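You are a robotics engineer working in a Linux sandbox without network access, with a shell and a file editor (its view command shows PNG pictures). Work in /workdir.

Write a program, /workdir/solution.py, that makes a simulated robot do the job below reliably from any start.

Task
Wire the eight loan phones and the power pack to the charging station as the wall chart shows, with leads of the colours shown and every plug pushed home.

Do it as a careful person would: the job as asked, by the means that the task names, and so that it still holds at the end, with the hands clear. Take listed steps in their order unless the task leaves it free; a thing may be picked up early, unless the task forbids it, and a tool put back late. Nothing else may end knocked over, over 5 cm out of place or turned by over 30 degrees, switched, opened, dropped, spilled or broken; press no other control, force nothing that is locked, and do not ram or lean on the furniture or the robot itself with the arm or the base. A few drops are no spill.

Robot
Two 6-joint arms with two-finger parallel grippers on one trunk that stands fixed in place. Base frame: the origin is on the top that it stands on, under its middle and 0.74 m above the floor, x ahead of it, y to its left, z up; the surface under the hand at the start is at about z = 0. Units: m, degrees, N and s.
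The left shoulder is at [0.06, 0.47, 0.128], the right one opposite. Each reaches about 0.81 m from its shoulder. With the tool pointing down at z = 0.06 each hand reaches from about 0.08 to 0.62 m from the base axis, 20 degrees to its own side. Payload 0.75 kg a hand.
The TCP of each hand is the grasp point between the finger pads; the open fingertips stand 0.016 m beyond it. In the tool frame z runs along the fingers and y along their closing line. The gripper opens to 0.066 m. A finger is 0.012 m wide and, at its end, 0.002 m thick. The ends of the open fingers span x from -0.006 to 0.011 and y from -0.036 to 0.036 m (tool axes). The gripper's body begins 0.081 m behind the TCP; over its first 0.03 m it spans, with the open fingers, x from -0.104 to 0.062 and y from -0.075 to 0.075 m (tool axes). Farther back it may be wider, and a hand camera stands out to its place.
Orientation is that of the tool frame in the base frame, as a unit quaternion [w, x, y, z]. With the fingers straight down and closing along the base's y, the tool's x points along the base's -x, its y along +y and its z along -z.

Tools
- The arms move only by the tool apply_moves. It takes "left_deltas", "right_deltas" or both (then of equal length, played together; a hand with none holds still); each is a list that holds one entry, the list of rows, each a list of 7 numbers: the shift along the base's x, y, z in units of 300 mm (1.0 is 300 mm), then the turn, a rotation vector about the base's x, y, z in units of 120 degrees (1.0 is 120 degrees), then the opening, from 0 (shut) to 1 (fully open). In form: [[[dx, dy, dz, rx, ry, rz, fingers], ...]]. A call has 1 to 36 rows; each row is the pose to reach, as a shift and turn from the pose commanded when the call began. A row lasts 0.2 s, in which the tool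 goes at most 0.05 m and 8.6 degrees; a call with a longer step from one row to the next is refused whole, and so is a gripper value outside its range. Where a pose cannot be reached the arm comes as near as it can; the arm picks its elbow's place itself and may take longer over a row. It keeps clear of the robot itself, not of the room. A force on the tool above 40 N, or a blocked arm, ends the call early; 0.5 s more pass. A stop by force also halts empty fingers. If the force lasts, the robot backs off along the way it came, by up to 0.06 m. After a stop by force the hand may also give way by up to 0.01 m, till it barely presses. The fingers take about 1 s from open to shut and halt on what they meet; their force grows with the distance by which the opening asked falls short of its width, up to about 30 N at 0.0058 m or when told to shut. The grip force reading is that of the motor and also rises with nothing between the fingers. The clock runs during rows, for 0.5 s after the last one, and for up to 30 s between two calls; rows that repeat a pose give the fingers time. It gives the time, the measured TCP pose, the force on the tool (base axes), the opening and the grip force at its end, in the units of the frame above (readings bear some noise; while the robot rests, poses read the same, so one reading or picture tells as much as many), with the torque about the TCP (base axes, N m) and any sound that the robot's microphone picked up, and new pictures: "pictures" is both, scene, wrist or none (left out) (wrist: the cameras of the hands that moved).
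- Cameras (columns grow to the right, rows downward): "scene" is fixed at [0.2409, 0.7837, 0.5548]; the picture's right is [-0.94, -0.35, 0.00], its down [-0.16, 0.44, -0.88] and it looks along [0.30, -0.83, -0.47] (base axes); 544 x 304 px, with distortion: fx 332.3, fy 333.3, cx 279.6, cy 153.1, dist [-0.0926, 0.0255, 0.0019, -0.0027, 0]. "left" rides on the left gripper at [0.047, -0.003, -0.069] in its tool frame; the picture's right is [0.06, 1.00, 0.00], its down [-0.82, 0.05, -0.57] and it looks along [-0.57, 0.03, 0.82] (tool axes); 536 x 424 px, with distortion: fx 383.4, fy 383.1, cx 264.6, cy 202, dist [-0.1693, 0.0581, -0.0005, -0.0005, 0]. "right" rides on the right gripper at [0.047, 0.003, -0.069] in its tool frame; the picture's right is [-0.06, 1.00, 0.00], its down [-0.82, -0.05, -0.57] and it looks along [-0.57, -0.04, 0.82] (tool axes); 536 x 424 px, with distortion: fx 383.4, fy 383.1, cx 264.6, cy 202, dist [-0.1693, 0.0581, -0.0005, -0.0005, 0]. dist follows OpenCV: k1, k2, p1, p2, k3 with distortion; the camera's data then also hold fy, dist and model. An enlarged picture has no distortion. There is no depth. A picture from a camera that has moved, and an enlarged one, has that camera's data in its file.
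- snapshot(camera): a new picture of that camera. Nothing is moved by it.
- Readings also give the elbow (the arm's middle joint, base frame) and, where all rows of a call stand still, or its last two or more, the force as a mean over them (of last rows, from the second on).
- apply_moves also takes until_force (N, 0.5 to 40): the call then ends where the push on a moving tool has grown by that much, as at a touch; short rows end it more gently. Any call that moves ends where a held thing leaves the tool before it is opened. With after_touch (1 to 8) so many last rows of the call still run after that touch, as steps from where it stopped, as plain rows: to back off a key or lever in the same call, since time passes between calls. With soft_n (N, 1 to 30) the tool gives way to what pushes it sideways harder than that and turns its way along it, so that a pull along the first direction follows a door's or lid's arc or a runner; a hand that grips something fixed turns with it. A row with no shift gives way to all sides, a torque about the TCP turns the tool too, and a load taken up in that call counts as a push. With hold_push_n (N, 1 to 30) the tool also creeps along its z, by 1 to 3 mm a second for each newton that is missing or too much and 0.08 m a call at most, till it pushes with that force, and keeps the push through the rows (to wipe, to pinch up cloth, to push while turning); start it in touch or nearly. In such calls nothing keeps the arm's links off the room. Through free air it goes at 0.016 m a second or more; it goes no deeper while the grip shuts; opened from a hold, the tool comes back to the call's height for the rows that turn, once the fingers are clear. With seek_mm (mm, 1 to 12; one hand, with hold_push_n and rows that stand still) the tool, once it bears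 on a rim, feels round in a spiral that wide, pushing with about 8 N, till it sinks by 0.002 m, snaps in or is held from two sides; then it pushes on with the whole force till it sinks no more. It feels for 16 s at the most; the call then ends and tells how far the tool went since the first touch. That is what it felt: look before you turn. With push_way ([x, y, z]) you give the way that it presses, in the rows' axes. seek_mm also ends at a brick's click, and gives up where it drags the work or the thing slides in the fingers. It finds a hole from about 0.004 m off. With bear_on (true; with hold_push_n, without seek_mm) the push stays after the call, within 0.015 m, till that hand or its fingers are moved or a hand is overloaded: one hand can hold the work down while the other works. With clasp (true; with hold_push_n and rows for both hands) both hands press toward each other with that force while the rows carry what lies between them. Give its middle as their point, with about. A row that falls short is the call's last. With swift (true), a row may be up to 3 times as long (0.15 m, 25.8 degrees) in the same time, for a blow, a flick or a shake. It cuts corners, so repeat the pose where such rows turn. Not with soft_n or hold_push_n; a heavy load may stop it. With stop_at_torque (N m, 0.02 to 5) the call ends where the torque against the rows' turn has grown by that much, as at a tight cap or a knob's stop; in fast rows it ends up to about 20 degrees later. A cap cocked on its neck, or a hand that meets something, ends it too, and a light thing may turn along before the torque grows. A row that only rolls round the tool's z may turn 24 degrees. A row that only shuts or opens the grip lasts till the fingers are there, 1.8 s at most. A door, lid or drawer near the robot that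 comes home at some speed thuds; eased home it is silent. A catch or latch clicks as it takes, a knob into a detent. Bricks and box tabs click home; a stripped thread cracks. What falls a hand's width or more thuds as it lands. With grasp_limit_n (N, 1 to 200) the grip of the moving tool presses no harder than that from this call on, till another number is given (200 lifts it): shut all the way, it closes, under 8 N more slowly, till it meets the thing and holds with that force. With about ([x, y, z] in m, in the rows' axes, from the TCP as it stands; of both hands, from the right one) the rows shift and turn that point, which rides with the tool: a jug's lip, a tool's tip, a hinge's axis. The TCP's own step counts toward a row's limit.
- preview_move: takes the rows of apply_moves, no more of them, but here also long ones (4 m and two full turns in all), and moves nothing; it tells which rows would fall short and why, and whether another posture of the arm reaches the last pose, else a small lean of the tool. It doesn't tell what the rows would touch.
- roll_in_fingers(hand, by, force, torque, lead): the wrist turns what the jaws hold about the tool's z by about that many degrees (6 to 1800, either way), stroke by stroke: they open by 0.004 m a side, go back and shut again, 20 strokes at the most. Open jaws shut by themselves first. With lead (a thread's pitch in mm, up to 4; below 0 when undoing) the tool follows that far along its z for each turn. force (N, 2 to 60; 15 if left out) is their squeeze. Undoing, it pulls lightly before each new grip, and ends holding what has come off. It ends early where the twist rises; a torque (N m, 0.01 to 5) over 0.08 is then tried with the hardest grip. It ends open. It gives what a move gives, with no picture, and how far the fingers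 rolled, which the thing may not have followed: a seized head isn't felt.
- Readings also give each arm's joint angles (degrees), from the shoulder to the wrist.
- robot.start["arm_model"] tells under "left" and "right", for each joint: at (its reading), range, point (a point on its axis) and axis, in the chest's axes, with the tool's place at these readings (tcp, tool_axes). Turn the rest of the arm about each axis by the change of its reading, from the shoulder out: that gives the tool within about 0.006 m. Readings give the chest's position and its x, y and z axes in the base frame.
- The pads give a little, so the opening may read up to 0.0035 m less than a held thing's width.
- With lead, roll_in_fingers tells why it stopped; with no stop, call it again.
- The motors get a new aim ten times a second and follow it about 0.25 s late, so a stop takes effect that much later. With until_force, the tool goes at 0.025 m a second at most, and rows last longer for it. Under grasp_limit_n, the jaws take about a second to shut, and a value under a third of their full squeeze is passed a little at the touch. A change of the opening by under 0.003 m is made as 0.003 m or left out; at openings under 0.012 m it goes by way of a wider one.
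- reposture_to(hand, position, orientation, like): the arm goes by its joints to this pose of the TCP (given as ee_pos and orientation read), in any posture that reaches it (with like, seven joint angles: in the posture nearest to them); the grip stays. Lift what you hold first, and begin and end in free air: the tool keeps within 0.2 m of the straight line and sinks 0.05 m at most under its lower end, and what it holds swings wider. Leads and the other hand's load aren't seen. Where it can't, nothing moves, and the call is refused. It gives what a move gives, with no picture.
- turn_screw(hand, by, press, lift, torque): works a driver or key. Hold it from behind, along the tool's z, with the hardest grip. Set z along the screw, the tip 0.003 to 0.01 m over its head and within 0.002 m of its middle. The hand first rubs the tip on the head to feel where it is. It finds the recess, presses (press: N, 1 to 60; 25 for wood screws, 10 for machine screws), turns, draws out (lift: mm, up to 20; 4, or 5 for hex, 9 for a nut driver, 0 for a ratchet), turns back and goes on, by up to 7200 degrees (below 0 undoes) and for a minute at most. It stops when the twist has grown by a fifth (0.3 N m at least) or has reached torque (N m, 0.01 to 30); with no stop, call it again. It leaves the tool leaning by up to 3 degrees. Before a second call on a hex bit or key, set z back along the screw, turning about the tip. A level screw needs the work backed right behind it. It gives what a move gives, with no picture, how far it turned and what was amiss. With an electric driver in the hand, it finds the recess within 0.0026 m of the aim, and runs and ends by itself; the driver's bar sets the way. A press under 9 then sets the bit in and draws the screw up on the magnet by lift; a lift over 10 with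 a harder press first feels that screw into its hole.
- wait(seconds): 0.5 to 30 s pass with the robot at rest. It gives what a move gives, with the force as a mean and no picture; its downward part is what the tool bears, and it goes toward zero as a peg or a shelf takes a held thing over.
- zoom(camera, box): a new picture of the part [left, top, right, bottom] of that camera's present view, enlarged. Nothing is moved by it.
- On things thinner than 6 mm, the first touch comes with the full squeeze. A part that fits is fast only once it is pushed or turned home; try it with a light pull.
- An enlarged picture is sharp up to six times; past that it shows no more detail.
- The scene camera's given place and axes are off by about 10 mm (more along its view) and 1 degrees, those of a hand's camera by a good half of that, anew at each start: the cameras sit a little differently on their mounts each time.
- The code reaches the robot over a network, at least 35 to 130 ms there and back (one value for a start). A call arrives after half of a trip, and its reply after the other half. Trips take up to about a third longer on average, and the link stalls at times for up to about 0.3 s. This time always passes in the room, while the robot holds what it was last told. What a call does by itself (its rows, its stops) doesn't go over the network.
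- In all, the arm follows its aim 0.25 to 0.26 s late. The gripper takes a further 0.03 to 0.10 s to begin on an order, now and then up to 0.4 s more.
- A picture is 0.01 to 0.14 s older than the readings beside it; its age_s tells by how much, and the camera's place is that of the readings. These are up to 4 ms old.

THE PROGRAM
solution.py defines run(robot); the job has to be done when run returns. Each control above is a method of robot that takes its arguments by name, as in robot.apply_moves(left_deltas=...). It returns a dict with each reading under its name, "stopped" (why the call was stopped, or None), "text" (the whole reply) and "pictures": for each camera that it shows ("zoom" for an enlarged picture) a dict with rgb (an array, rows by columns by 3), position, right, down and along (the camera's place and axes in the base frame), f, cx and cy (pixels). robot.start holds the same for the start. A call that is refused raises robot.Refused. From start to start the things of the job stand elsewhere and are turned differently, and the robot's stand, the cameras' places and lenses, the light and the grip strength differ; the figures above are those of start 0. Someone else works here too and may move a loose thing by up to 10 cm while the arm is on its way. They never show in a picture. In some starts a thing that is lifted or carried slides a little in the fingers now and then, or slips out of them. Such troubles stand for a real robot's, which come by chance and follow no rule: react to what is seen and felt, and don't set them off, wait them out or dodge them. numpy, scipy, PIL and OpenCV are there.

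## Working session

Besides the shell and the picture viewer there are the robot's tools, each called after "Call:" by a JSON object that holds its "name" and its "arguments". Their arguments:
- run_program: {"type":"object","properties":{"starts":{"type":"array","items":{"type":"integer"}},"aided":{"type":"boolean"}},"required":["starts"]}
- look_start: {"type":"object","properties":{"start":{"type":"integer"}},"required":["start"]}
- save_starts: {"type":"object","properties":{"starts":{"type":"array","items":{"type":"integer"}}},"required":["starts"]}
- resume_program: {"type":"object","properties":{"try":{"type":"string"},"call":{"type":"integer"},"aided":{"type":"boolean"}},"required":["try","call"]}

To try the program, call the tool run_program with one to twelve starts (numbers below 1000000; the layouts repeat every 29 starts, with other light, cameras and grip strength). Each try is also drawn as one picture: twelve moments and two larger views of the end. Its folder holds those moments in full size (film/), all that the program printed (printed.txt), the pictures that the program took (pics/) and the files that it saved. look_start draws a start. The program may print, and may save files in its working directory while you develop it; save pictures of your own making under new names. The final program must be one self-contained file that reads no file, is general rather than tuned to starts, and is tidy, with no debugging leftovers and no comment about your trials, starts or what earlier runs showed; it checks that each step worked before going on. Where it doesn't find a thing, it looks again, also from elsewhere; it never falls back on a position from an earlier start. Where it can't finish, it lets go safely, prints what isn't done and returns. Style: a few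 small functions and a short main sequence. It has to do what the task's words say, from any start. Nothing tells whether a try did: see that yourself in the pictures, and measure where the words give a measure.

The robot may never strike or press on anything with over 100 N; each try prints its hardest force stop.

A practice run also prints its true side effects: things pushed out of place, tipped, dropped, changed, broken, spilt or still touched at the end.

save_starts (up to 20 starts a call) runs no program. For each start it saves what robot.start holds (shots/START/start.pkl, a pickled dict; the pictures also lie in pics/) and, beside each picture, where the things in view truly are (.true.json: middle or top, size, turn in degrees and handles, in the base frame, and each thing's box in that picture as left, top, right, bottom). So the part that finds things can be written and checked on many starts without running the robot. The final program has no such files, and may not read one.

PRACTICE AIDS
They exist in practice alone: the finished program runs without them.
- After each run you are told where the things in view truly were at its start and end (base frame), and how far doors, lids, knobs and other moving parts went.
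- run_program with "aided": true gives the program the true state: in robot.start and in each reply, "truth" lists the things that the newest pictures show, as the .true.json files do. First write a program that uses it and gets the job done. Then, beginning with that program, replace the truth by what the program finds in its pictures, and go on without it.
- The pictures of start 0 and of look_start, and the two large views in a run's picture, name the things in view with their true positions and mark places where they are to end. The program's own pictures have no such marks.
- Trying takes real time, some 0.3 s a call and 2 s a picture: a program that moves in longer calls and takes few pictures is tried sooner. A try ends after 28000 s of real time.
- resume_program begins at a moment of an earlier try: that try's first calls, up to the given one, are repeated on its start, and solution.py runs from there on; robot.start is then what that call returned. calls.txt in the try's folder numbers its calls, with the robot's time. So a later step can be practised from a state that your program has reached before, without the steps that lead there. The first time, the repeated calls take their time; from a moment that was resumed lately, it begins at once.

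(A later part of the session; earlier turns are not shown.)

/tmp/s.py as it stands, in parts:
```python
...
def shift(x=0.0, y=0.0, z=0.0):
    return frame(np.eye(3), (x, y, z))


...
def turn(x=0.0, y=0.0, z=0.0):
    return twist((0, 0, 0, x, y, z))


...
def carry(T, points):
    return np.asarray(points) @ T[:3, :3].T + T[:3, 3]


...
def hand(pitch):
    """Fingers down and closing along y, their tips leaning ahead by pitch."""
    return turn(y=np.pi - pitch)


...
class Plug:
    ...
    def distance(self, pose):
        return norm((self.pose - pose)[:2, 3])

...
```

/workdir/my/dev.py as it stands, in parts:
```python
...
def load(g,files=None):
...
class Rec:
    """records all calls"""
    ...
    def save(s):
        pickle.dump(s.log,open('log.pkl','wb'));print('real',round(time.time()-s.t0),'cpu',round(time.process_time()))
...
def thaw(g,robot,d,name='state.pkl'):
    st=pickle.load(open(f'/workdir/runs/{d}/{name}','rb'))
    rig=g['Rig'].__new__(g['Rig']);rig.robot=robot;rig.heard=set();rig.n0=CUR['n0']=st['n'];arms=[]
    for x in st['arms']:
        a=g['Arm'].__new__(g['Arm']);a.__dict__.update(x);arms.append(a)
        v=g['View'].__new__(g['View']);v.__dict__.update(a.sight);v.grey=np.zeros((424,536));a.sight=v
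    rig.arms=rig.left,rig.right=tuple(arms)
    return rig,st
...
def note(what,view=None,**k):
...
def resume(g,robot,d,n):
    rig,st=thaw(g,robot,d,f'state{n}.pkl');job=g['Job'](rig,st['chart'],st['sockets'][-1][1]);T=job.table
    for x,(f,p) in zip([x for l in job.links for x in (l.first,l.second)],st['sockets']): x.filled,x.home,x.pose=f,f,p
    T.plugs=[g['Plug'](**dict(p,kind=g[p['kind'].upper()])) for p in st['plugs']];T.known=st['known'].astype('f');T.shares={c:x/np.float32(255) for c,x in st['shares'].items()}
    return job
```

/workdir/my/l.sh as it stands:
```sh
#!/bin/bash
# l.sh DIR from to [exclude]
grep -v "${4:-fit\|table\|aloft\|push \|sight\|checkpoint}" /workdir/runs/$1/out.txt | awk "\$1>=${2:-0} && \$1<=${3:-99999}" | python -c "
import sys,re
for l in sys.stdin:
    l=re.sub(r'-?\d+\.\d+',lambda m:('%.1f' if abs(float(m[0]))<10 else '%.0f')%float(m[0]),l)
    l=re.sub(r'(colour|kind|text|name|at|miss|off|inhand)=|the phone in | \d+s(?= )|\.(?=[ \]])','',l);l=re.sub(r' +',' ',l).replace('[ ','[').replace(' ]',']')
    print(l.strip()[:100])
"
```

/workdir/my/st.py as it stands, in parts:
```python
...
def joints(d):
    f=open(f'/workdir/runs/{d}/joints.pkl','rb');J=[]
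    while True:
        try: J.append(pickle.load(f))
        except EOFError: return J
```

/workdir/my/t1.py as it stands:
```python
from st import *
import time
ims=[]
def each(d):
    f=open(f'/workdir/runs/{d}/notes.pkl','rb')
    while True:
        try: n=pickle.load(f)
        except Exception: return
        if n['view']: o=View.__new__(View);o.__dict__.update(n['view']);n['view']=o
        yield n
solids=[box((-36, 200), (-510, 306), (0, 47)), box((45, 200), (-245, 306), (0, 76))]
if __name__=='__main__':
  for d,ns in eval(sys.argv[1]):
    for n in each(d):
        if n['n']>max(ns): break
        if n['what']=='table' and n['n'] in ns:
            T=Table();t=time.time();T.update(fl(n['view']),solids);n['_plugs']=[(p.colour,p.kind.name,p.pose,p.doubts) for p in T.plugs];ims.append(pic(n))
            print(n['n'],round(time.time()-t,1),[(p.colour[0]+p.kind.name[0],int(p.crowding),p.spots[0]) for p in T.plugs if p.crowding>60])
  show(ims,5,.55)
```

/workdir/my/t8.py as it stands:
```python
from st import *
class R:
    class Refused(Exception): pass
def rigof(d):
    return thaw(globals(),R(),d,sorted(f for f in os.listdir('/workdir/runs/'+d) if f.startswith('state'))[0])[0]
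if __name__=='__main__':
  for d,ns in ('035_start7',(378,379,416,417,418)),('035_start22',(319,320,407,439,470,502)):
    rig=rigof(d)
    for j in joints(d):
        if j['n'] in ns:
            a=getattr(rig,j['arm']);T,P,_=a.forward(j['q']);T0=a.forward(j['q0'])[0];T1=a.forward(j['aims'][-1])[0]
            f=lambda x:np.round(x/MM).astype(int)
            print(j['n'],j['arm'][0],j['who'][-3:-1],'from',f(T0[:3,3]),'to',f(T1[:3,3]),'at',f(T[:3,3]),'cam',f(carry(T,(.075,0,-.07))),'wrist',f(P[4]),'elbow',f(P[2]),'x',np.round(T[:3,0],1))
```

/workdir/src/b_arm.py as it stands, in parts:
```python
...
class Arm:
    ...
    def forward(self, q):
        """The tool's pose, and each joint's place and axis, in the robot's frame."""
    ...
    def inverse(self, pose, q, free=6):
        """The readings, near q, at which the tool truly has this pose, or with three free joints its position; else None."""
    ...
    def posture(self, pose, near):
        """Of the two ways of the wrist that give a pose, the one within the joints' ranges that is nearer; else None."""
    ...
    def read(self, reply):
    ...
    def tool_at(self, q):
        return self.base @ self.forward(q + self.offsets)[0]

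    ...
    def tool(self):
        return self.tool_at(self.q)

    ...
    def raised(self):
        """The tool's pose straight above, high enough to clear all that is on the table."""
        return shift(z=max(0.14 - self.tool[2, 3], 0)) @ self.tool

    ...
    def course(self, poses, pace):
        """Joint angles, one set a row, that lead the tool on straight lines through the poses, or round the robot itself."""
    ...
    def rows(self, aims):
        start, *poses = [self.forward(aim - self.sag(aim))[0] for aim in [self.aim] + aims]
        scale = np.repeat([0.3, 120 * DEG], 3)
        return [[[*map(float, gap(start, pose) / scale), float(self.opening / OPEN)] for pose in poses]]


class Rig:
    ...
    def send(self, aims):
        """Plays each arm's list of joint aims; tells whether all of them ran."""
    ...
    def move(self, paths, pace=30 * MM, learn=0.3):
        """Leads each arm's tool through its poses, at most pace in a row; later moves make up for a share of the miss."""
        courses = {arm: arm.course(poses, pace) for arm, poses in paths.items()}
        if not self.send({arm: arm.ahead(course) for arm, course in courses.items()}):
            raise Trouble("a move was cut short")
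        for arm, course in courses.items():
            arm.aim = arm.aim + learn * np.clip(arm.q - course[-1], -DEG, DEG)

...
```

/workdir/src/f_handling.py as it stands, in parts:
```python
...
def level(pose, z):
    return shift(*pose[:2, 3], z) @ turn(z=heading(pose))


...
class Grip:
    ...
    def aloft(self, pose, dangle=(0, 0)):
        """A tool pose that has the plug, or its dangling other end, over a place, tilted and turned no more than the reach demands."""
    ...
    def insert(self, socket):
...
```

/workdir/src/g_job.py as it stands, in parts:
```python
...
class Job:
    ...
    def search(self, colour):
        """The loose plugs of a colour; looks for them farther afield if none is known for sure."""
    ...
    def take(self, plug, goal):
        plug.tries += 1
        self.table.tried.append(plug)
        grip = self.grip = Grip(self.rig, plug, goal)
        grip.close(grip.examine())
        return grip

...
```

View /workdir/my/m.png

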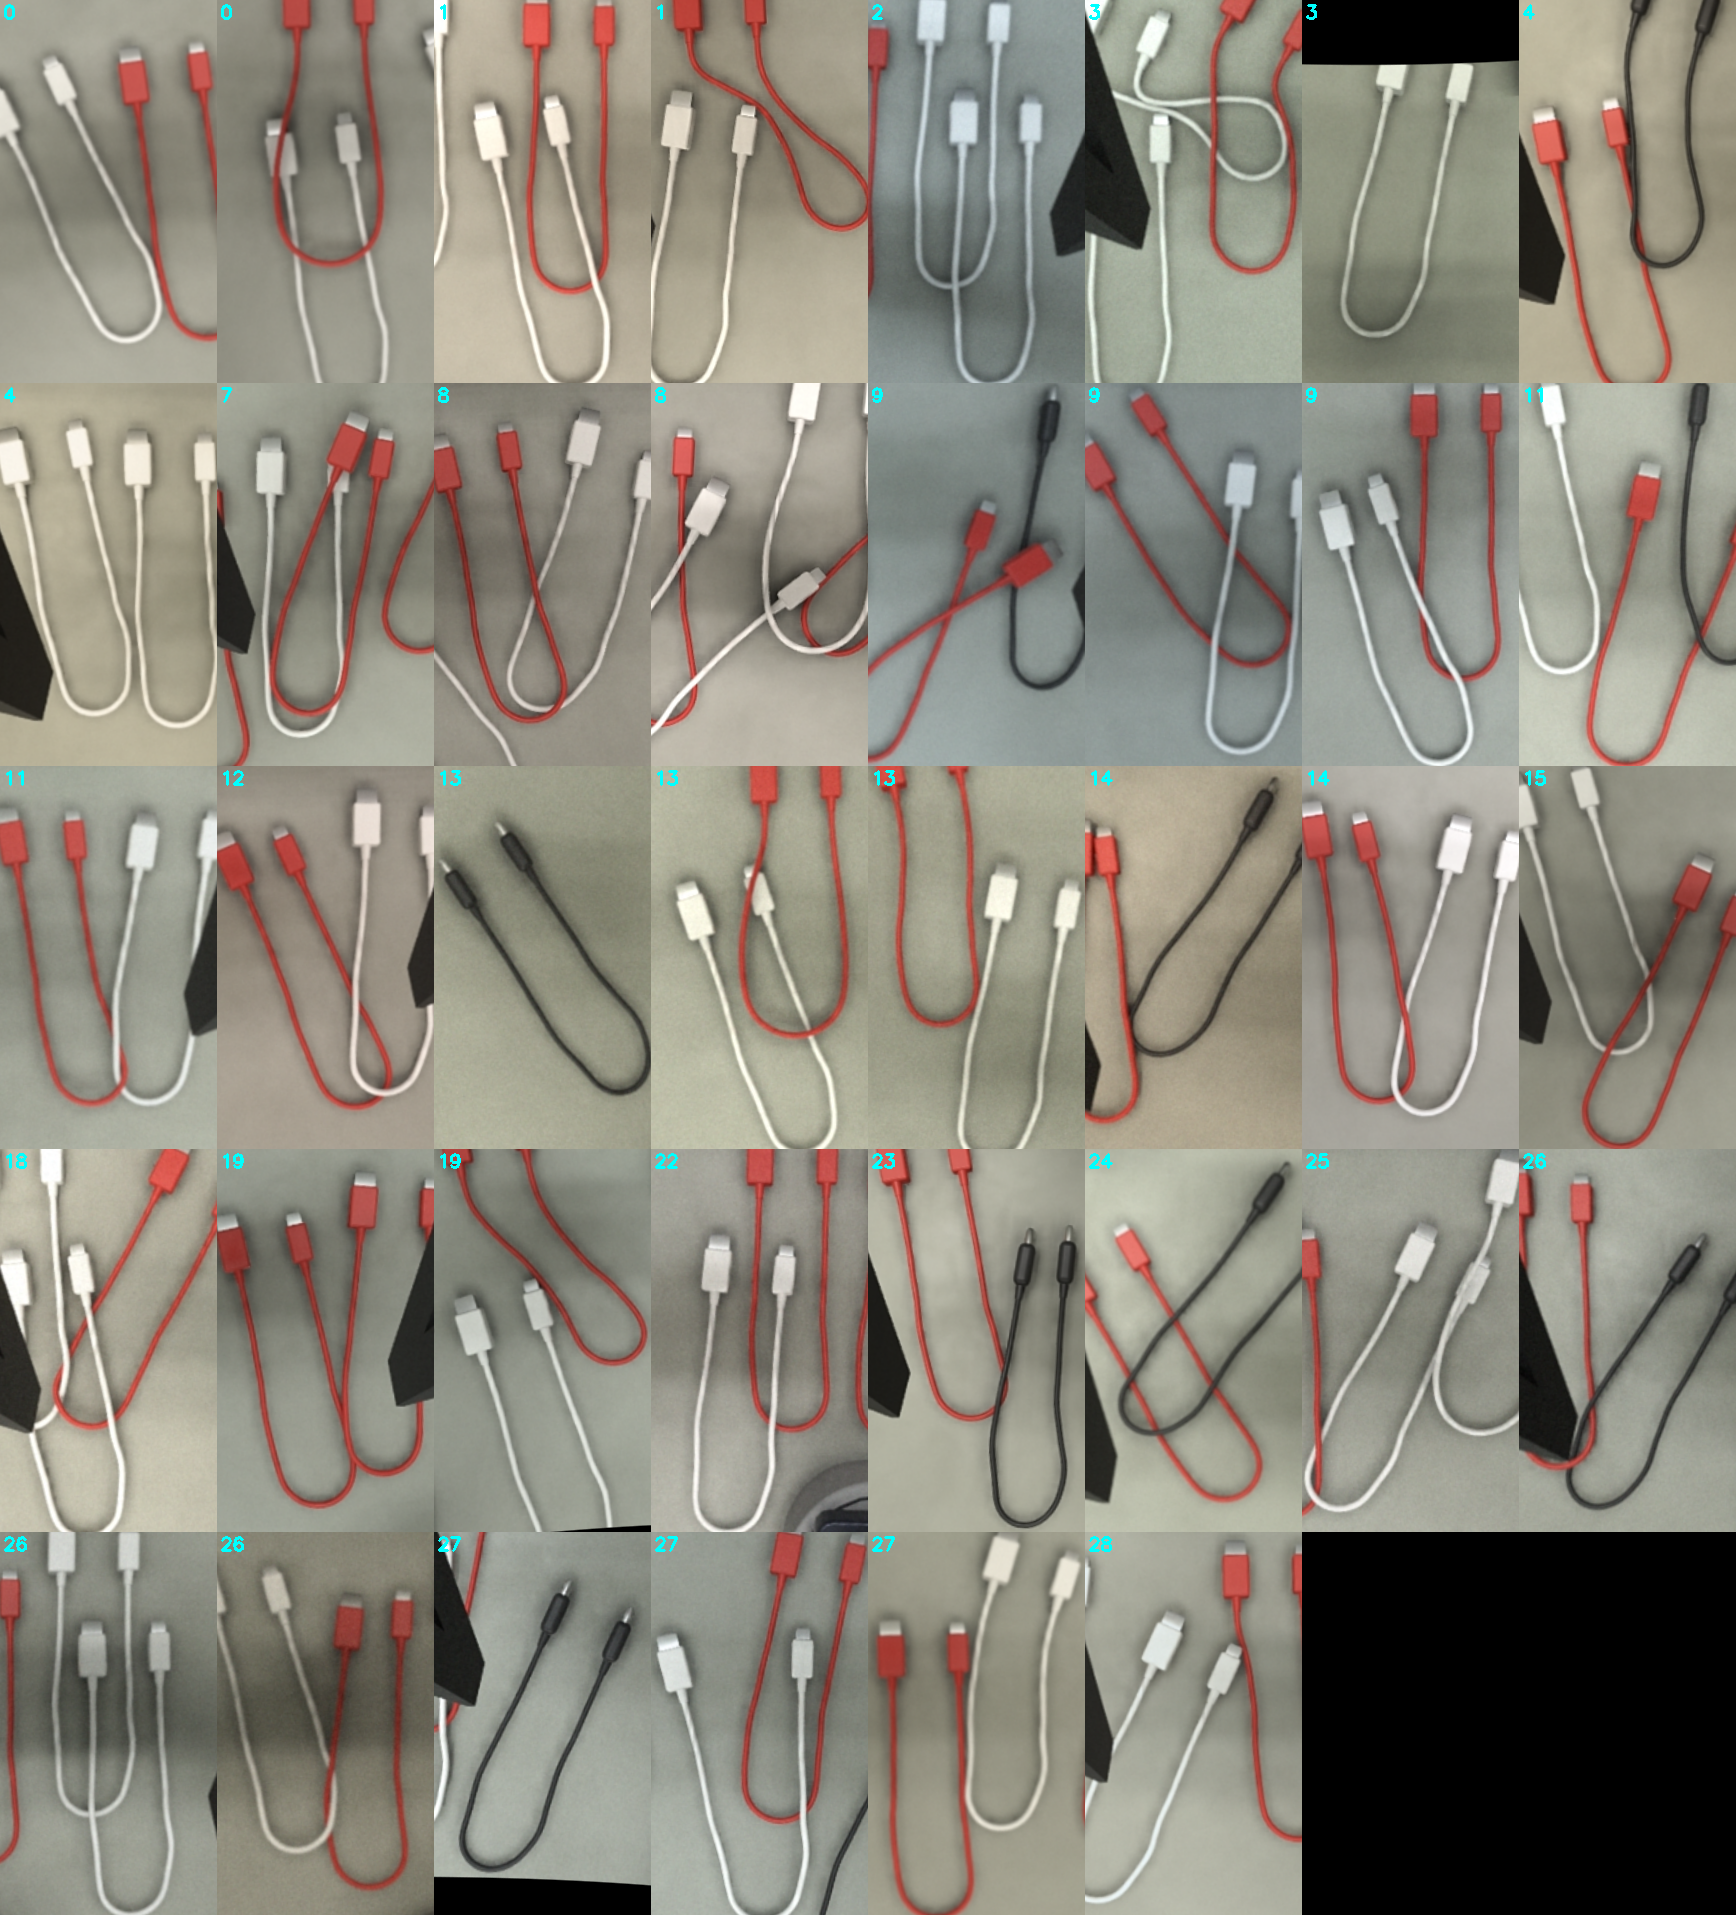

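```bash
cd /workdir/my; cat > ../solution.py <<'E'
import sys;sys.path.insert(0,'/workdir/my')
from dev import *;load(globals())
def run(robot):
    robot=Rec(robot)
    job=resume(globals(),robot,'037_start14',37);rig=job.rig
    job.look(-0.16,0.2)
    p=min(job.table.plugs,key=lambda p:p.distance(shift(-.069,.242)))
    g=job.take(p,p.pose);arm=g.arm
    other=rig.right
    rig.move({other:[shift(-0.13,-0.2,0.2)@turn(z=90*DEG)@hand(45*DEG)]})
    start=level(g.pose,0)@shift(-0.03,-0.03)
    look=lambda w:note('close',rig.look(other,[(-.1,.2,-0.03),(-.1,.2,.4)]),text=w)
    g.go([level(start,.1),level(start,.32)],25*MM);look('up')
    def shake(z,d,n=5):
        qs=[arm.course([g.aloft(level(start,z))],1)[-1]]
        qs.append(arm.inverse(d@arm.tool_at(qs[0]),qs[0]))
        rig.send({arm:qs*n+qs[:1]})
    shake(.32,shift(z=.045));look('shake')
    shake(.32,shift(y=.045));look('side')
    g.go([level(start,.38)],25*MM);look('38')
    shake(.38,shift(z=.045));look('shake')
    g.go([level(start,.45)],25*MM);look('45')
    g.go([level(start,.5)],25*MM);look('50')
    shake(.45,shift(z=.045));look('shake')
    robot.save()
E
```

```text
(no output)
```

Call:
{"name": "resume_program", "arguments": {"try": "037_start14", "call": 37}}

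```text
start 14: the program crashed; ended at 66 s after 22 calls; force stops 0; side effects: cs red lead a is still touched; picture: runs/039_start14/film.png
truly, at the start (base frame, m): white lead middle [0.265, 0.375, 0.002]; wide plug middle [0.359, 0.38, 0.004], turned -100.0 degrees; narrow plug middle [0.353, 0.34, 0.004], turned -100.0 degrees; red lead middle [0.246, 0.244, 0.003]; wide plug middle [0.338, 0.277, 0.004], turned -78.0 degrees; narrow plug middle [0.335, 0.247, 0.004], turned -73.0 degrees; white lead middle [0.239, 0.197, 0.003]; wide plug middle [0.333, 0.195, 0.004], turned -102.0 degrees; narrow plug middle [0.327, 0.162, 0.004], turned -100.0 degrees; red lead middle [0.276, 0.097, 0.002]; wide plug middle [0.368, 0.124, 0.004], turned -86.0 degrees; narrow plug middle [0.37, 0.084, 0.004], turned -86.0 degrees; red lead middle [0.276, 0.012, 0.002]; wide plug middle [0.364, 0.048, 0.004], turned -80.0 degrees; narrow plug middle [0.371, 0.009, 0.004], turned -80.0 degrees; white lead middle [0.256, -0.056, 0.002]
truly, at the end (base frame, m): white lead middle [0.265, 0.375, 0.002]; wide plug middle [0.359, 0.38, 0.004], turned -100.0 degrees; narrow plug middle [0.353, 0.34, 0.004], turned -100.0 degrees; red lead middle [0.26, 0.237, 0.353]; wide plug middle [0.316, 0.241, 0.496], turned -78.0 degrees; narrow plug middle [0.256, 0.221, 0.189], turned 122.0 degrees; white lead middle [0.232, 0.197, 0.002]; wide plug middle [0.322, 0.201, 0.004], turned -105.0 degrees; narrow plug middle [0.325, 0.164, 0.004], turned -101.0 degrees; red lead middle [0.276, 0.097, 0.002]; wide plug middle [0.368, 0.124, 0.004], turned -86.0 degrees; narrow plug middle [0.37, 0.084, 0.004], turned -86.0 degrees; red lead middle [0.276, 0.012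, 0.002]; wide plug middle [0.364, 0.048, 0.004], turned -80.0 degrees; narrow plug middle [0.371, 0.009, 0.004], turned -80.0 degrees; white lead middle [0.256, -0.056, 0.002]
Traceback (most recent call last):
  File "solution.py", line 24, in run
    shake(.45,shift(z=.045));look('shake')
    ~~~~~^^^^^^^^^^^^^^^^^^^
  File "solution.py", line 17, in shake
    rig.send({arm:qs*n+qs[:1]})
    ~~~~~~~~^^^^^^^^^^^^^^^^^^^
  File "/workdir/my/dev.py", line 8, in logged
    before={a:(a.q,a.aim) for a in aims};ok=send(self,aims,**k)
                                            ~~~~^^^^^^^^^^^^^^^
  File "/workdir/src/b_arm.py", line 181, in send
    aims = {arm: arm.spread(rows) for arm, rows in aims.items()}
                 ~~~~~~~~~~^^^^^^
  File "/workdir/src/b_arm.py", line 154, in spread
    step = gap(self.forward(last)[0], self.forward(aim)[0])
                                      ~~~~~~~~~~~~^^^^^
  File "/workdir/src/b_arm.py", line 42, in forward
    for point, axis, angle in zip(self.points, self.axes, q - self.zero):
                                                          ~~^~~~~~~~~~~
TypeError: unsupported operand type(s) for -: 'NoneType' and 'float'
```

```bash
cd /workdir/my; cat > v.py <<'E'
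from t1 import *
d=sorted(x for x in os.listdir('/workdir/runs') if x.startswith(sys.argv[1]));cols=int(sys.argv[2]);sc=float(sys.argv[3]);crop=int(sys.argv[4]) if len(sys.argv)>4 else 0
for x in d:
  for n in each(x):
    if n['what']=='close':
        im=n['view'].rgb[::-1,::-1];im=cv2.resize(im[:,crop:im.shape[1]-crop],None,fx=sc,fy=sc,interpolation=cv2.INTER_AREA);cv2.putText(im,str(n.get('text','')),(3,14),0,.5,(0,255,255),1);ims.append(im)
ims=[cv2.resize(i,ims[0].shape[1::-1]) for i in ims]
while len(ims)%cols: ims.append(ims[0]*0)
cv2.imwrite('m.png',np.vstack([np.hstack(ims[i:i+cols]) for i in range(0,len(ims),cols)])[...,::-1])
E
python v.py 039 8 .75 150
```

```text
(no output)
```

View /workdir/my/m.png

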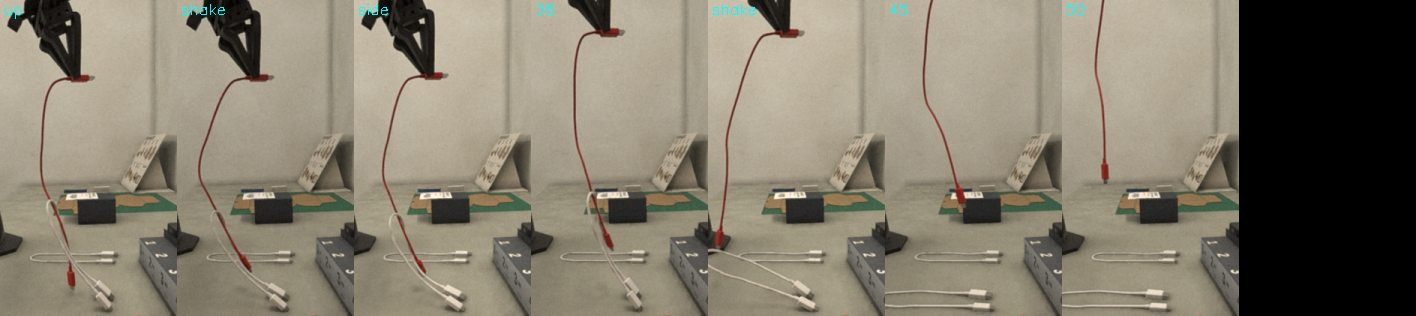

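```bash
cd /workdir/my; cat > ../solution.py <<'E'
import sys;sys.path.insert(0,'/workdir/my')
from dev import *;load(globals())
def run(robot):
    robot=Rec(robot)
    job=resume(globals(),robot,'037_start25',166);rig=job.rig
    f=open('/workdir/runs/037_start25/joints.pkl','rb');J={};last={}
    while True:
        j=pickle.load(f);J[j['n']]=j
        if j['n']<=192: last[j['arm']]=j['aims'][-1]
        if j['n']>200: break
    for a in rig.arms: a.read(robot.start);a.aim=last[a.name]
    other,arm=rig.right,rig.left
    rig.move({other:[shift(-0.13,-0.33,0.2)@turn(z=90*DEG)@hand(40*DEG)]})
    look=lambda w:note('close',rig.look(other,[(-.1,.08,-0.04),(-.1,.08,.36)]),text=w)
    rig.send({arm:list(J[193]['aims'])})
    A=list(J[196]['aims'])
    for i in 0,15,30:
        rig.send({arm:A[i:i+15]});look(i)
    A=list(J[197]['aims'])
    for i in range(0,len(A),3):
        rig.send({arm:A[i:i+3]});look('d%d'%i)
    rig.send({arm:list(J[198]['aims'])});look('end')
    robot.save()
E
```

```text
(no output)
```

Call:
{"name": "resume_program", "arguments": {"try": "037_start25", "call": 192}}

```text
start 25: the program ran to its end; ended at 377 s after 21 calls; force stops 0; side effects: cs white lead is still touched; picture: runs/040_start25/film.png
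truly, at the start (base frame, m): white lead middle [0.261, 0.277, 0.002]; wide plug middle [0.356, 0.286, 0.004], turned -97.0 degrees; narrow plug middle [0.35, 0.246, 0.004], turned -97.0 degrees; red lead middle [0.306, 0.189, 0.002]; wide plug middle [0.401, 0.191, 0.004], turned -101.0 degrees; narrow plug middle [0.393, 0.152, 0.004], turned -101.0 degrees; white lead middle [0.304, 0.079, 0.002]; wide plug middle [0.393, 0.114, 0.004], turned -81.0 degrees; narrow plug middle [0.399, 0.075, 0.004], turned -81.0 degrees; red lead middle [0.287, 0.007, 0.002]; wide plug middle [0.381, 0.024, 0.004], turned -92.0 degrees; narrow plug middle [0.379, -0.016, 0.004], turned -92.0 degrees; red lead middle [0.262, -0.058, 0.003]; wide plug middle [0.358, -0.052, 0.004], turned -94.0 degrees; narrow plug middle [0.351, -0.068, 0.004], turned -83.0 degrees; white lead middle [0.263, -0.11, 0.003]
truly, at the end (base frame, m): white lead middle [0.379, 0.162, 0.023]; wide plug middle [0.43, 0.213, 0.028], turned -88.0 degrees; narrow plug middle [0.482, 0.147, 0.067], turned -88.0 degrees; red lead middle [0.088, 0.062, 0.003]; wide plug middle [0.184, 0.073, 0.005], turned -97.0 degrees; narrow plug middle [0.175, 0.021, 0.004], turned -102.0 degrees; white lead middle [0.381, 0.096, 0.022]; wide plug middle [0.432, 0.146, 0.028], turned -88.0 degrees; narrow plug middle [0.484, 0.079, 0.067], turned -88.0 degrees; red lead middle [0.151, 0.245, 0.003]; wide plug middle [0.247, 0.255, 0.005], turned -98.0 degrees; narrow plug middle [0.238, 0.208, 0.004], turned -99.0 degrees; red lead middle [0.129, -0.221, 0.003]; wide plug middle [0.207, -0.166, 0.004], turned -67.0 degrees; narrow plug middle [0.224, -0.21, 0.004], turned -73.0 degrees; white lead middle [0.293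, -0.071, 0.002]
real 48 cpu 1
```

```bash
cd /workdir/my; python v.py 040 9 .75 150
```

```text
(no output)
```

View /workdir/my/m.png

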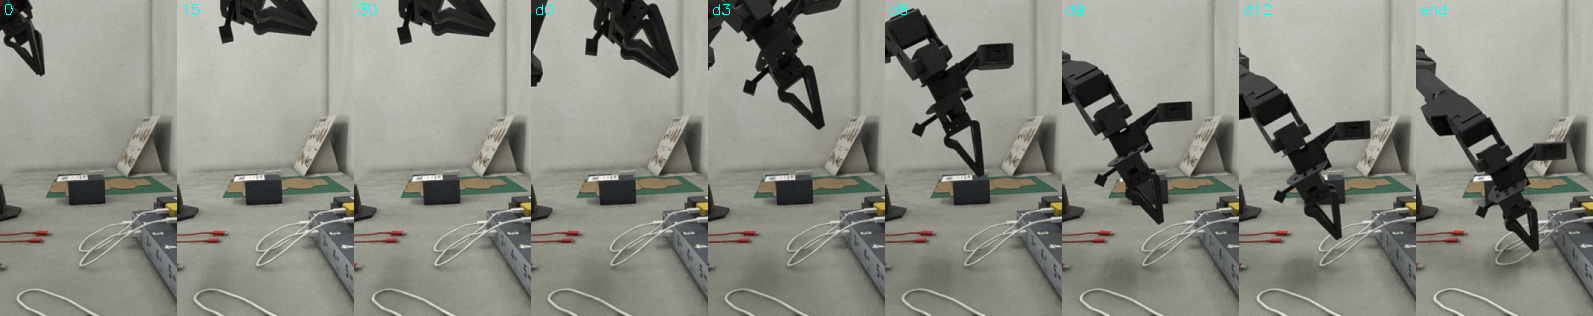

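```bash
cd /workdir; sed -i 's/    other,arm=rig.right,rig.left/    other,arm=rig.right,rig.left;arm.opening=0/' solution.py
```

```text
(no output)
```

Call:
{"name": "resume_program", "arguments": {"try": "037_start25", "call": 192}}

```text
start 25: the program ran to its end; ended at 377 s after 21 calls; force stops 0; side effects: cs red lead a is still touched; cs white lead is still touched; picture: runs/041_start25/film.png
truly, at the start (base frame, m): white lead middle [0.261, 0.277, 0.002]; wide plug middle [0.356, 0.286, 0.004], turned -97.0 degrees; narrow plug middle [0.35, 0.246, 0.004], turned -97.0 degrees; red lead middle [0.306, 0.189, 0.002]; wide plug middle [0.401, 0.191, 0.004], turned -101.0 degrees; narrow plug middle [0.393, 0.152, 0.004], turned -101.0 degrees; white lead middle [0.304, 0.079, 0.002]; wide plug middle [0.393, 0.114, 0.004], turned -81.0 degrees; narrow plug middle [0.399, 0.075, 0.004], turned -81.0 degrees; red lead middle [0.287, 0.007, 0.002]; wide plug middle [0.381, 0.024, 0.004], turned -92.0 degrees; narrow plug middle [0.379, -0.016, 0.004], turned -92.0 degrees; red lead middle [0.262, -0.058, 0.003]; wide plug middle [0.358, -0.052, 0.004], turned -94.0 degrees; narrow plug middle [0.351, -0.068, 0.004], turned -83.0 degrees; white lead middle [0.263, -0.11, 0.003]
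truly, at the end (base frame, m): white lead middle [0.379, 0.162, 0.023]; wide plug middle [0.43, 0.213, 0.028], turned -88.0 degrees; narrow plug middle [0.482, 0.147, 0.067], turned -88.0 degrees; red lead middle [0.088, 0.062, 0.003]; wide plug middle [0.184, 0.073, 0.005], turned -97.0 degrees; narrow plug middle [0.175, 0.021, 0.004], turned -102.0 degrees; white lead middle [0.381, 0.096, 0.023]; wide plug middle [0.432, 0.146, 0.028], turned -88.0 degrees; narrow plug middle [0.484, 0.079, 0.067], turned -88.0 degrees; red lead middle [0.302, 0.05, 0.007]; wide plug middle [0.399, 0.076, 0.025], turned -88.0 degrees; narrow plug middle [0.372, 0.08, 0.004], turned -46.0 degrees; red lead middle [0.129, -0.221, 0.003]; wide plug middle [0.207, -0.166, 0.004], turned -67.0 degrees; narrow plug middle [0.224, -0.21, 0.004], turned -73.0 degrees; white lead middle [0.293, -0.071, 0.002]
real 82 cpu 1
```

```bash
cd /workdir/my; python v.py 041 9 .75 150
```

```text
(no output)
```

View /workdir/my/m.png

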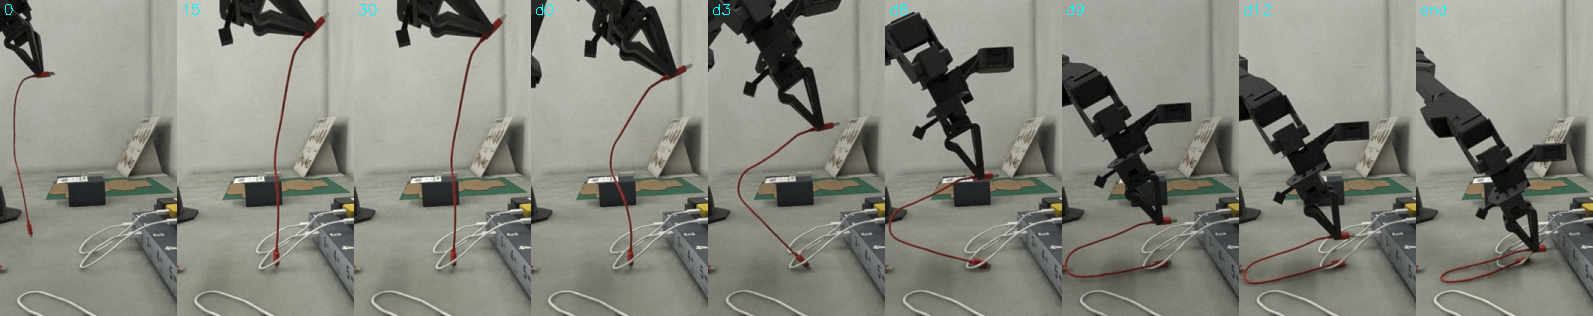

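```bash
cd /workdir/my; cat > t13.py <<'E'
from t8 import *
f=lambda x:np.round(np.array(x)/MM).astype(int)
for d,ns in ('037_start23',(466,538,540,696,923)),('037_start17',(460,133)),('037_start14',(409,)),('036_start22',(69,)):
  rig=rigof(d);L=pickle.load(open(f'/workdir/runs/{d}/log.pkl','rb'))
  for j in joints(d):
    if j['n'] in ns:
            a=getattr(rig,j['arm']);q=j['q']
            T,P,_=a.forward(q);r=L[j['n']][2]
            print(d[-2:],j['n'],j['who'][-3:-1],np.round(q/DEG).astype(int),'tcp',f(T[:3,3]),'cam',f(carry(T,CORNERS[0])),'wrist',f(P[4]),'elb',f(P[2]),'F',r[a.name+'_ft_force'],'M',r[a.name+'_moment'])
print(f(a.points),f(a.tip[:3,3]))
E
python t13.py; ls ../runs/037_start23/film; python -c "
import cv2
a=cv2.imread('/workdir/start0/pics/000_scene.png');print(a.shape)"
```

```text
23 466 ['take', 'close'] [ 72 -12 150 -32  46 111] tcp [ 194 -301   29] cam [ 105 -277   55] wrist [ 120 -281  213] elb [  58 -475  434] F [-2.9, 1.0, 7.4] M [0.4, 0.12, 0.07]
23 538 ['lay', 'go'] [ 78 -16 152 -35  40  95] tcp [ 176 -278   33] cam [  84 -294   58] wrist [  97 -291  216] elb [  55 -495  433] F [-0.3, 0.8, 4.5] M [0.14, 0.11, 0.12]
23 540 ['lay', 'go'] [ 78 -15 153 -36  39  96] tcp [ 176 -278   29] cam [  84 -294   55] wrist [  97 -292  213] elb [  55 -491  433] F [0.2, 0.1, 6.7] M [0.12, 0.21, 0.06]
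23 696 ['take', 'close'] [ 79 -13 151 -31  49 117] tcp [ 171 -301   28] cam [  82 -276   54] wrist [  97 -281  212] elb [  58 -479  434] F [-0.9, 0.3, 7.1] M [0.39, 0.12, 0.12]
23 923 ['take', 'close'] [ 75 -13 151 -33  46 111] tcp [ 185 -301   29] cam [  95 -281   55] wrist [ 109 -285  213] elb [  57 -481  433] F [0.2, 2.3, 6.8] M [0.37, 0.12, 0.14]
17 133 ['take', 'close'] [112 -14 151 -20  51 118] tcp [ 45 291  24] cam [-43 301  61] wrist [-12 293 216] elb [ 66 484 433] F [-0.6, -0.8, 6.4] M [0.28, -0.08, 0.15]
17 460 ['take', 'close'] [ 52 -13 151 -27  48 119] tcp [ 226 -368   23] cam [ 164 -301   54] wrist [ 177 -320  211] elb [  54 -478  434] F [-0.1, 3.2, 8.4] M [-0.34, 0.14, -0.12]
14 409 ['lay_aside', 'swing'] [ 64 -13 142  17   2  64] tcp [225 131 118] cam [135 147 149] wrist [159 269 247] elb [ 55 480 434] F [3.3, 0.1, 7.8] M [0.36, 0.22, -0.11]
22 69 ['take', 'close'] [ 66 -19 157 -34  42 100] tcp [198 339  24] cam [107 324  51] wrist [123 325 209] elb [ 42 510 431] F [-0.8, -2.3, 8.3] M [0.3, 0.05, 0.21]
[[ 60 470  80]
 [ 60 470 128]
 [136 377 409]
 [261 222 426]
 [324 145 435]
 [323 146 330]] [322 147 235]
00_0s.png
01_49s.png
02_94s.png
03_155s.png
04_250s.png
05_400s.png
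06_553s.png
07_760s.png
08_936s.png
09_1154s.png
10_1355s.png
11_1646s.png
(304, 544, 3)
```

```bash
cd /workdir/my; python - <<'E'
from t8 import *
d='037_start23';L=pickle.load(open(f'/workdir/runs/{d}/log.pkl','rb'))
for n in 466,538: print([l for l in L[n][2]['text'].split('\n') if 'stopped' in l or 'press' in l])
rig=rigof(d);a=rig.right;print(a.offsets/DEG,a.base[:3,3])
for j in joints(d):
    if j['n'] in(466,538): print([np.round(a.forward(q)[0][:3,3]/MM).astype(int).tolist() for q in j['aims']])
E
bash l.sh 037_start23 486 512 "fit\|table\|aloft"; python - <<'E'
import cv2,numpy as np
a=cv2.imread('/workdir/runs/037_start23/film.png');print(a.shape);h=a.shape[0]
cv2.imwrite('/workdir/my/m.png',a[int(h*.6):])
E
```

```text
['stopped in row 12 (right hand): the force on the tool passed its limit at 40 N (the readings are from after the stop); the commanded pose is now the measured one']
['stopped in row 4 (right hand): the force on the tool passed its limit at 49 N (the readings are from after the stop); the commanded pose is now the measured one']
[ 0.02  0.14 -0.12  1.39  0.81  4.03] [-0.39  0.01 -0.  ]
[[177, -298, 52], [180, -299, 49], [183, -301, 46], [185, -302, 43], [188, -303, 39], [190, -304, 36], [193, -306, 33], [192, -305, 29], [192, -305, 25], [192, -306, 21], [192, -306, 17], [192, -306, 17]]
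[[176, -284, 60], [174, -284, 46], [174, -284, 31], [174, -285, 16]]
490 lies [-179 -267 4.7 -0.6 6.4 16] pitch=11 arm=right crowding=45
491 first [0.1 0.9 1.1 0.2 -0.2 0.2] force=[-0.4 1.7 8.8]
491 down [0.1 0.9 1.1 0.2 -0.2 0.2]
492 grasp width=9.2 [3.1 0 -0.3] lean=14
492 REGRIP
492 PARK black barrel [-90 -270 5.0 0 0 4.6] cost=65 awkward=0
503 checkpoint link=DC IN call=503
507 lies [-97 -273 4.8 -0.5 8.0 12] pitch=22 arm=right crowding=1.1
508 first [0.0 0.7 0.8 0.1 -0.3 0.3] force=[1.7 2.5 9.9]
508 down [0.0 0.7 0.8 0.1 -0.3 0.3]
509 grasp width=9.2 [3.0 0 -0.8] lean=25
(1000, 1280, 3)
```

View /workdir/my/m.png

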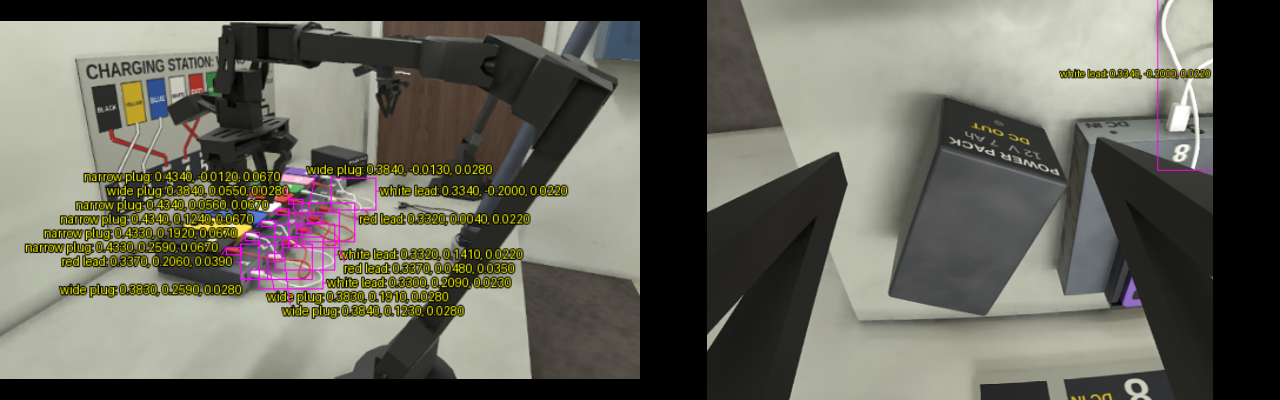

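```bash
cd /workdir/my; cat > ../solution.py <<'E'
import sys;sys.path.insert(0,'/workdir/my')
from dev import *;load(globals())
def run(robot):
    robot=Rec(robot)
    st=[f for f in os.listdir('/workdir/runs/037_start23') if f.startswith('state4')][0]
    rig,_=thaw(globals(),robot,'037_start23',st)
    for a in rig.arms: a.read(robot.start);a.aim=a.q+a.strain
    arm=rig.right;arm.opening=0.02
    P=arm.forward(arm.q)[0][:3,3]+(-.05,-.05,.1)
    pos=np.array([0.2409, 0.7837, 0.5548]);R=np.array([[-0.94,-0.35,0],[-0.16,0.44,-0.88],[0.30,-0.83,-0.47]]);l=R@(P-pos)
    u,v=l[:2]/l[2]*332+(280,153)
    rig.move({rig.left:[rig.left.raised(),shift(-0.1,0.05,0.15)@turn(z=-100*DEG)@hand(40*DEG)]})
    note('close',rig.look(rig.left,[(-.15,-.3,-0.02),(-.33,-.4,.3)]),text='a')
    rig.move({rig.left:[shift(-0.2,0.1,0.08)@turn(z=-100*DEG)@hand(45*DEG)]})
    note('close',rig.look(rig.left,[(-.15,-.3,-0.02),(-.3,-.3,.1)]),text='b')
    T=arm.tool
    for dz in 2,4,6,8,10,12:
        ok=rig.send({arm:arm.course([shift(z=-dz*MM)@T],1)[-1:]*2});print(dz,ok,np.round(arm.forward(arm.q)[0][:3,3]/MM,1),np.round(arm.tool[2,3]/MM,1),arm.force)
    note('close',rig.look(rig.left,[(-.15,-.3,-0.02),(-.3,-.3,.1)]),text='c')
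    robot.save()
E
```

```text
(no output)
```

Call:
{"name": "resume_program", "arguments": {"try": "037_start23", "call": 466}}

```text
start 23: the program ran to its end; ended at 852 s after 11 calls; force stops 3, the hardest at 40 N; side effects: cs black lead b is still touched; picture: runs/042_start23/film.png
truly, at the start (base frame, m): white lead middle [0.235, 0.346, 0.002]; wide plug middle [0.33, 0.347, 0.004], turned -102.0 degrees; narrow plug middle [0.322, 0.308, 0.004], turned -102.0 degrees; red lead middle [0.243, 0.214, 0.002]; wide plug middle [0.338, 0.222, 0.004], turned -97.0 degrees; narrow plug middle [0.333, 0.183, 0.004], turned -97.0 degrees; white lead middle [0.264, 0.113, 0.002]; wide plug middle [0.355, 0.141, 0.004], turned -85.0 degrees; narrow plug middle [0.358, 0.101, 0.004], turned -85.0 degrees; red lead middle [0.233, 0.049, 0.002]; wide plug middle [0.326, 0.07, 0.004], turned -90.0 degrees; narrow plug middle [0.326, 0.03, 0.004], turned -90.0 degrees; red lead middle [0.194, -0.025, 0.002]; wide plug middle [0.286, -0.002, 0.004], turned -88.0 degrees; narrow plug middle [0.287, -0.042, 0.004], turned -88.0 degrees; white lead middle [0.231, -0.103, 0.002]
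truly, at the end (base frame, m): white lead middle [0.33, 0.209, 0.023]; wide plug middle [0.383, 0.259, 0.028], turned -90.0 degrees; narrow plug middle [0.433, 0.192, 0.067], turned -90.0 degrees; red lead middle [0.332, 0.005, 0.022]; wide plug middle [0.384, 0.055, 0.028], turned -90.0 degrees; narrow plug middle [0.434, -0.012, 0.067], turned -90.0 degrees; white lead middle [0.332, 0.141, 0.022]; wide plug middle [0.383, 0.191, 0.028], turned -89.0 degrees; narrow plug middle [0.434, 0.124, 0.067], turned -90.0 degrees; red lead middle [0.336, 0.048, 0.036]; wide plug middle [0.384, -0.013, 0.028], turned -90.0 degrees; narrow plug middle [0.434, 0.056, 0.067], turned -90.0 degrees; red lead middle [0.337, 0.206, 0.039]; wide plug middle [0.384, 0.123, 0.028], turned -90.0 degrees; narrow plug middle [0.433, 0.259, 0.067], turned -89.0 degrees; white lead middle [0.334, -0.2, 0.023]
2 True [ 194.5 -299.2   29. ] 26.9 [-1.8 -3.1  0.8]
4 True [ 194.8 -296.8   29.3] 27.2 [-1.9 -6.5  3.9]
6 True [ 195.  -294.9   29.3] 27.2 [-1.6 -3.6  7.1]
8 True [ 195.4 -294.2   28.7] 26.6 [-2.4 -4.7 13. ]
10 True [ 195.8 -293.4   28.7] 26.6 [-2.4 -3.7 17.1]
12 True [ 196.2 -292.6   28.4] 26.3 [-3.6 -5.9 24.4]
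real 30 cpu 2
```

```bash
cd /workdir/my; python v.py 042 3 .9
```

```text
(no output)
```

View /workdir/my/m.png

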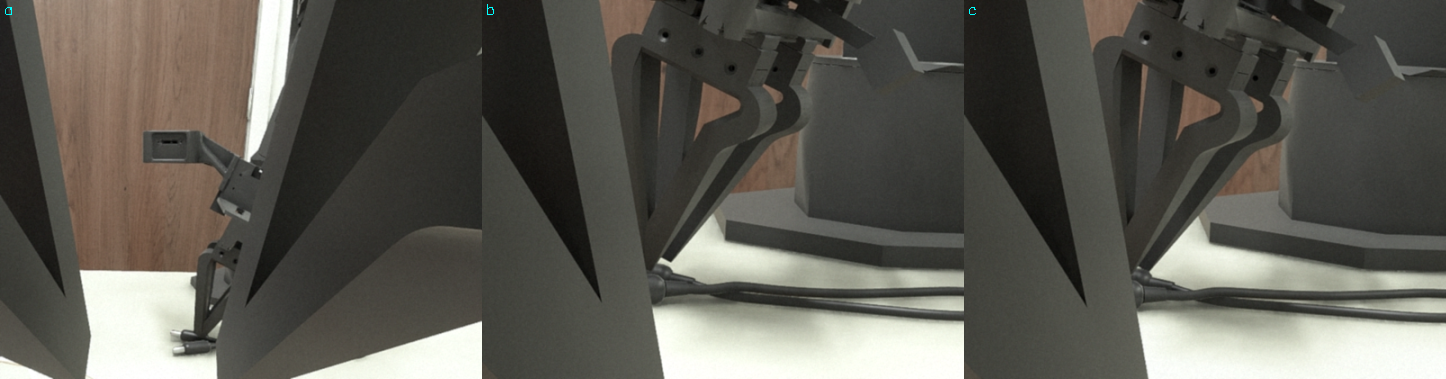

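```bash
cd /workdir/my; python - <<'E'
import re,glob,numpy as np
M=[];W=[]
for f in glob.glob('/workdir/runs/037*/out.txt'):
    for l in open(f):
        if ' lies ' in l: at=[float(x) for x in re.findall(r'-?[\d.]+',l.split('at=')[1].split(']')[0])]
        if ' first ' in l:
            m=[float(x) for x in re.findall(r'-?[\d.]+',l.split('miss=')[1].split(']')[0])];y=np.radians(at[5]);M.append((m[1]*np.cos(y)-m[0]*np.sin(y),m[2]))
        if ' grasp ' in l: W.append(float(re.search(r'width=([\d.]+)',l)[1]))
M=np.array(M);print(len(M),np.percentile(abs(M[:,0]),[50,90,97,99,100]).round(1),(M[:,1]>4).sum());print(dict(zip(*[x.tolist() for x in np.unique(np.round(np.array(W)*2)/2,return_counts=True)])))
E
cat > ../solution.py <<'E'
import sys;sys.path.insert(0,'/workdir/my')
from dev import *;load(globals())
def run(robot):
    rig=Rig(robot);arm=rig.right;R=[];rng=np.random.default_rng(0)
    rig.move({arm:[shift(.27,-.28,.12)@hand(0)],rig.left:[shift(.3,.4,.24)@hand(0)]})
    t=time.time()
    while len(R)<1500 and time.time()-t<500:
        r,b=rng.uniform(.08,.27),rng.uniform(10,130)*DEG
        T=shift(.06+r*np.cos(b),-.47+r*np.sin(b),rng.choice([.016,.016,.05,.11,.2,.26]))@turn(z=rng.uniform(-60,60)*DEG)@hand(rng.uniform(-36,36)*DEG)
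        q=arm.posture(T,arm.zero)
        if q is None: continue
        x=robot.preview_move(right_deltas=arm.rows([q+arm.sag(q)]))
        R.append((T,q,x['text']))
    pickle.dump(R,open('prev.pkl','wb'));print(len(R))
E
```

```text
Traceback (most recent call last):
  File "<stdin>", line 5, in <module>
IndexError: list index out of range
```

Call:
{"name": "run_program", "arguments": {"starts": [22]}}

```text
start 22: the program ran to its end; ended at 195 s after 1411 calls; force stops 0; side effects: none; picture: runs/043_start22/film.png
truly, at the start (base frame, m): white lead middle [0.117, 0.304, 0.002]; wide plug middle [0.205, 0.339, 0.004], turned -80.0 degrees; red lead middle [0.11, 0.189, 0.002]; wide plug middle [0.199, 0.221, 0.004], turned -82.0 degrees; white lead middle [0.068, 0.08, 0.003]; wide plug middle [0.162, 0.094, 0.004], turned -94.0 degrees; red lead middle [0.133, 0.049, 0.002]; wide plug middle [0.226, 0.07, 0.004], turned -90.0 degrees; red lead middle [0.129, -0.017, 0.002]; white lead middle [0.133, -0.102, 0.002]; wide plug middle [0.226, -0.082, 0.004], turned -90.0 degrees; white lead middle [0.111, -0.18, 0.002]; wide plug middle [0.203, -0.158, 0.004], turned -89.0 degrees; red lead middle [0.111, -0.249, 0.002]; wide plug middle [0.206, -0.237, 0.004], turned -95.0 degrees; black lead middle [0.056, -0.327, 0.002]
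truly, at the end (base frame, m): white lead middle [0.117, 0.304, 0.002]; wide plug middle [0.205, 0.339, 0.004], turned -80.0 degrees; red lead middle [0.11, 0.189, 0.002]; wide plug middle [0.199, 0.221, 0.004], turned -82.0 degrees; white lead middle [0.068, 0.08, 0.003]; wide plug middle [0.162, 0.094, 0.004], turned -94.0 degrees; red lead middle [0.133, 0.049, 0.002]; wide plug middle [0.226, 0.07, 0.004], turned -90.0 degrees; red lead middle [0.129, -0.017, 0.002]; white lead middle [0.133, -0.102, 0.002]; wide plug middle [0.226, -0.082, 0.004], turned -90.0 degrees; white lead middle [0.111, -0.18, 0.002]; wide plug middle [0.203, -0.158, 0.004], turned -89.0 degrees; red lead middle [0.111, -0.249, 0.002]; wide plug middle [0.206, -0.237, 0.004], turned -95.0 degrees; black lead middle [0.056, -0.327, 0.002]
1410
```

```bash
cd /workdir/my; python - <<'E'
import re,glob,numpy as np
M=[];W=[]
for f in glob.glob('/workdir/runs/037*/out.txt'):
    for l in open(f):
        if 's lies ' in l: at=[float(x) for x in re.findall(r'-?[\d.]+',l.split('at=')[1].split(']')[0])]
        if 's first ' in l:
            m=[float(x) for x in re.findall(r'-?[\d.]+',l.split('miss=')[1].split(']')[0])];y=np.radians(at[5]);M.append((m[1]*np.cos(y)-m[0]*np.sin(y),m[2]))
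        if 's grasp ' in l: W.append(float(re.search(r'width=([\d.]+)',l)[1]))
M=np.array(M);print(len(M),np.percentile(abs(M[:,0]),[50,90,97,99,100]).round(1),(M[:,1]>4).sum());print(dict(zip(*[x.tolist() for x in np.unique(np.round(np.array(W)*2)/2,return_counts=True)])))
E
python - <<'E'
import pickle,re,collections,numpy as np
R=pickle.load(open('/workdir/runs/043_start22/prev.pkl','rb'))
for k,v in collections.Counter(re.sub(r'-?[\d.]+','#',t)[:150] for _,_,t in R).most_common(6): print(v,k)
E
```

```text
304 [0.5 1.2 1.5 1.7 2. ] 3
{2.5: 2, 3.0: 1, 3.5: 1, 4.0: 2, 5.5: 1, 7.5: 1, 9.0: 13, 9.5: 37, 11.0: 20, 11.5: 64, 14.5: 28, 15.0: 123, 15.5: 1, 16.0: 1}
1035 every row is in reach
354 right hand would fall short: row # (row #: the arm would meet the robot's body; short by # m and # degrees; no clear posture reaches the last pose fro
17 right hand would fall short: row # (row #: the arm would meet the robot's body; short by # m and # degrees; another posture of the arm reaches the las
3 right hand would fall short: row # (row #: the arm can't take that pose from this posture; short by # m and # degrees; another posture of the arm reac
1 right hand would fall short: row # (row #: joint # at its end (# is at the shoulder); short by # m and # degrees; another posture of the arm reaches t
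```

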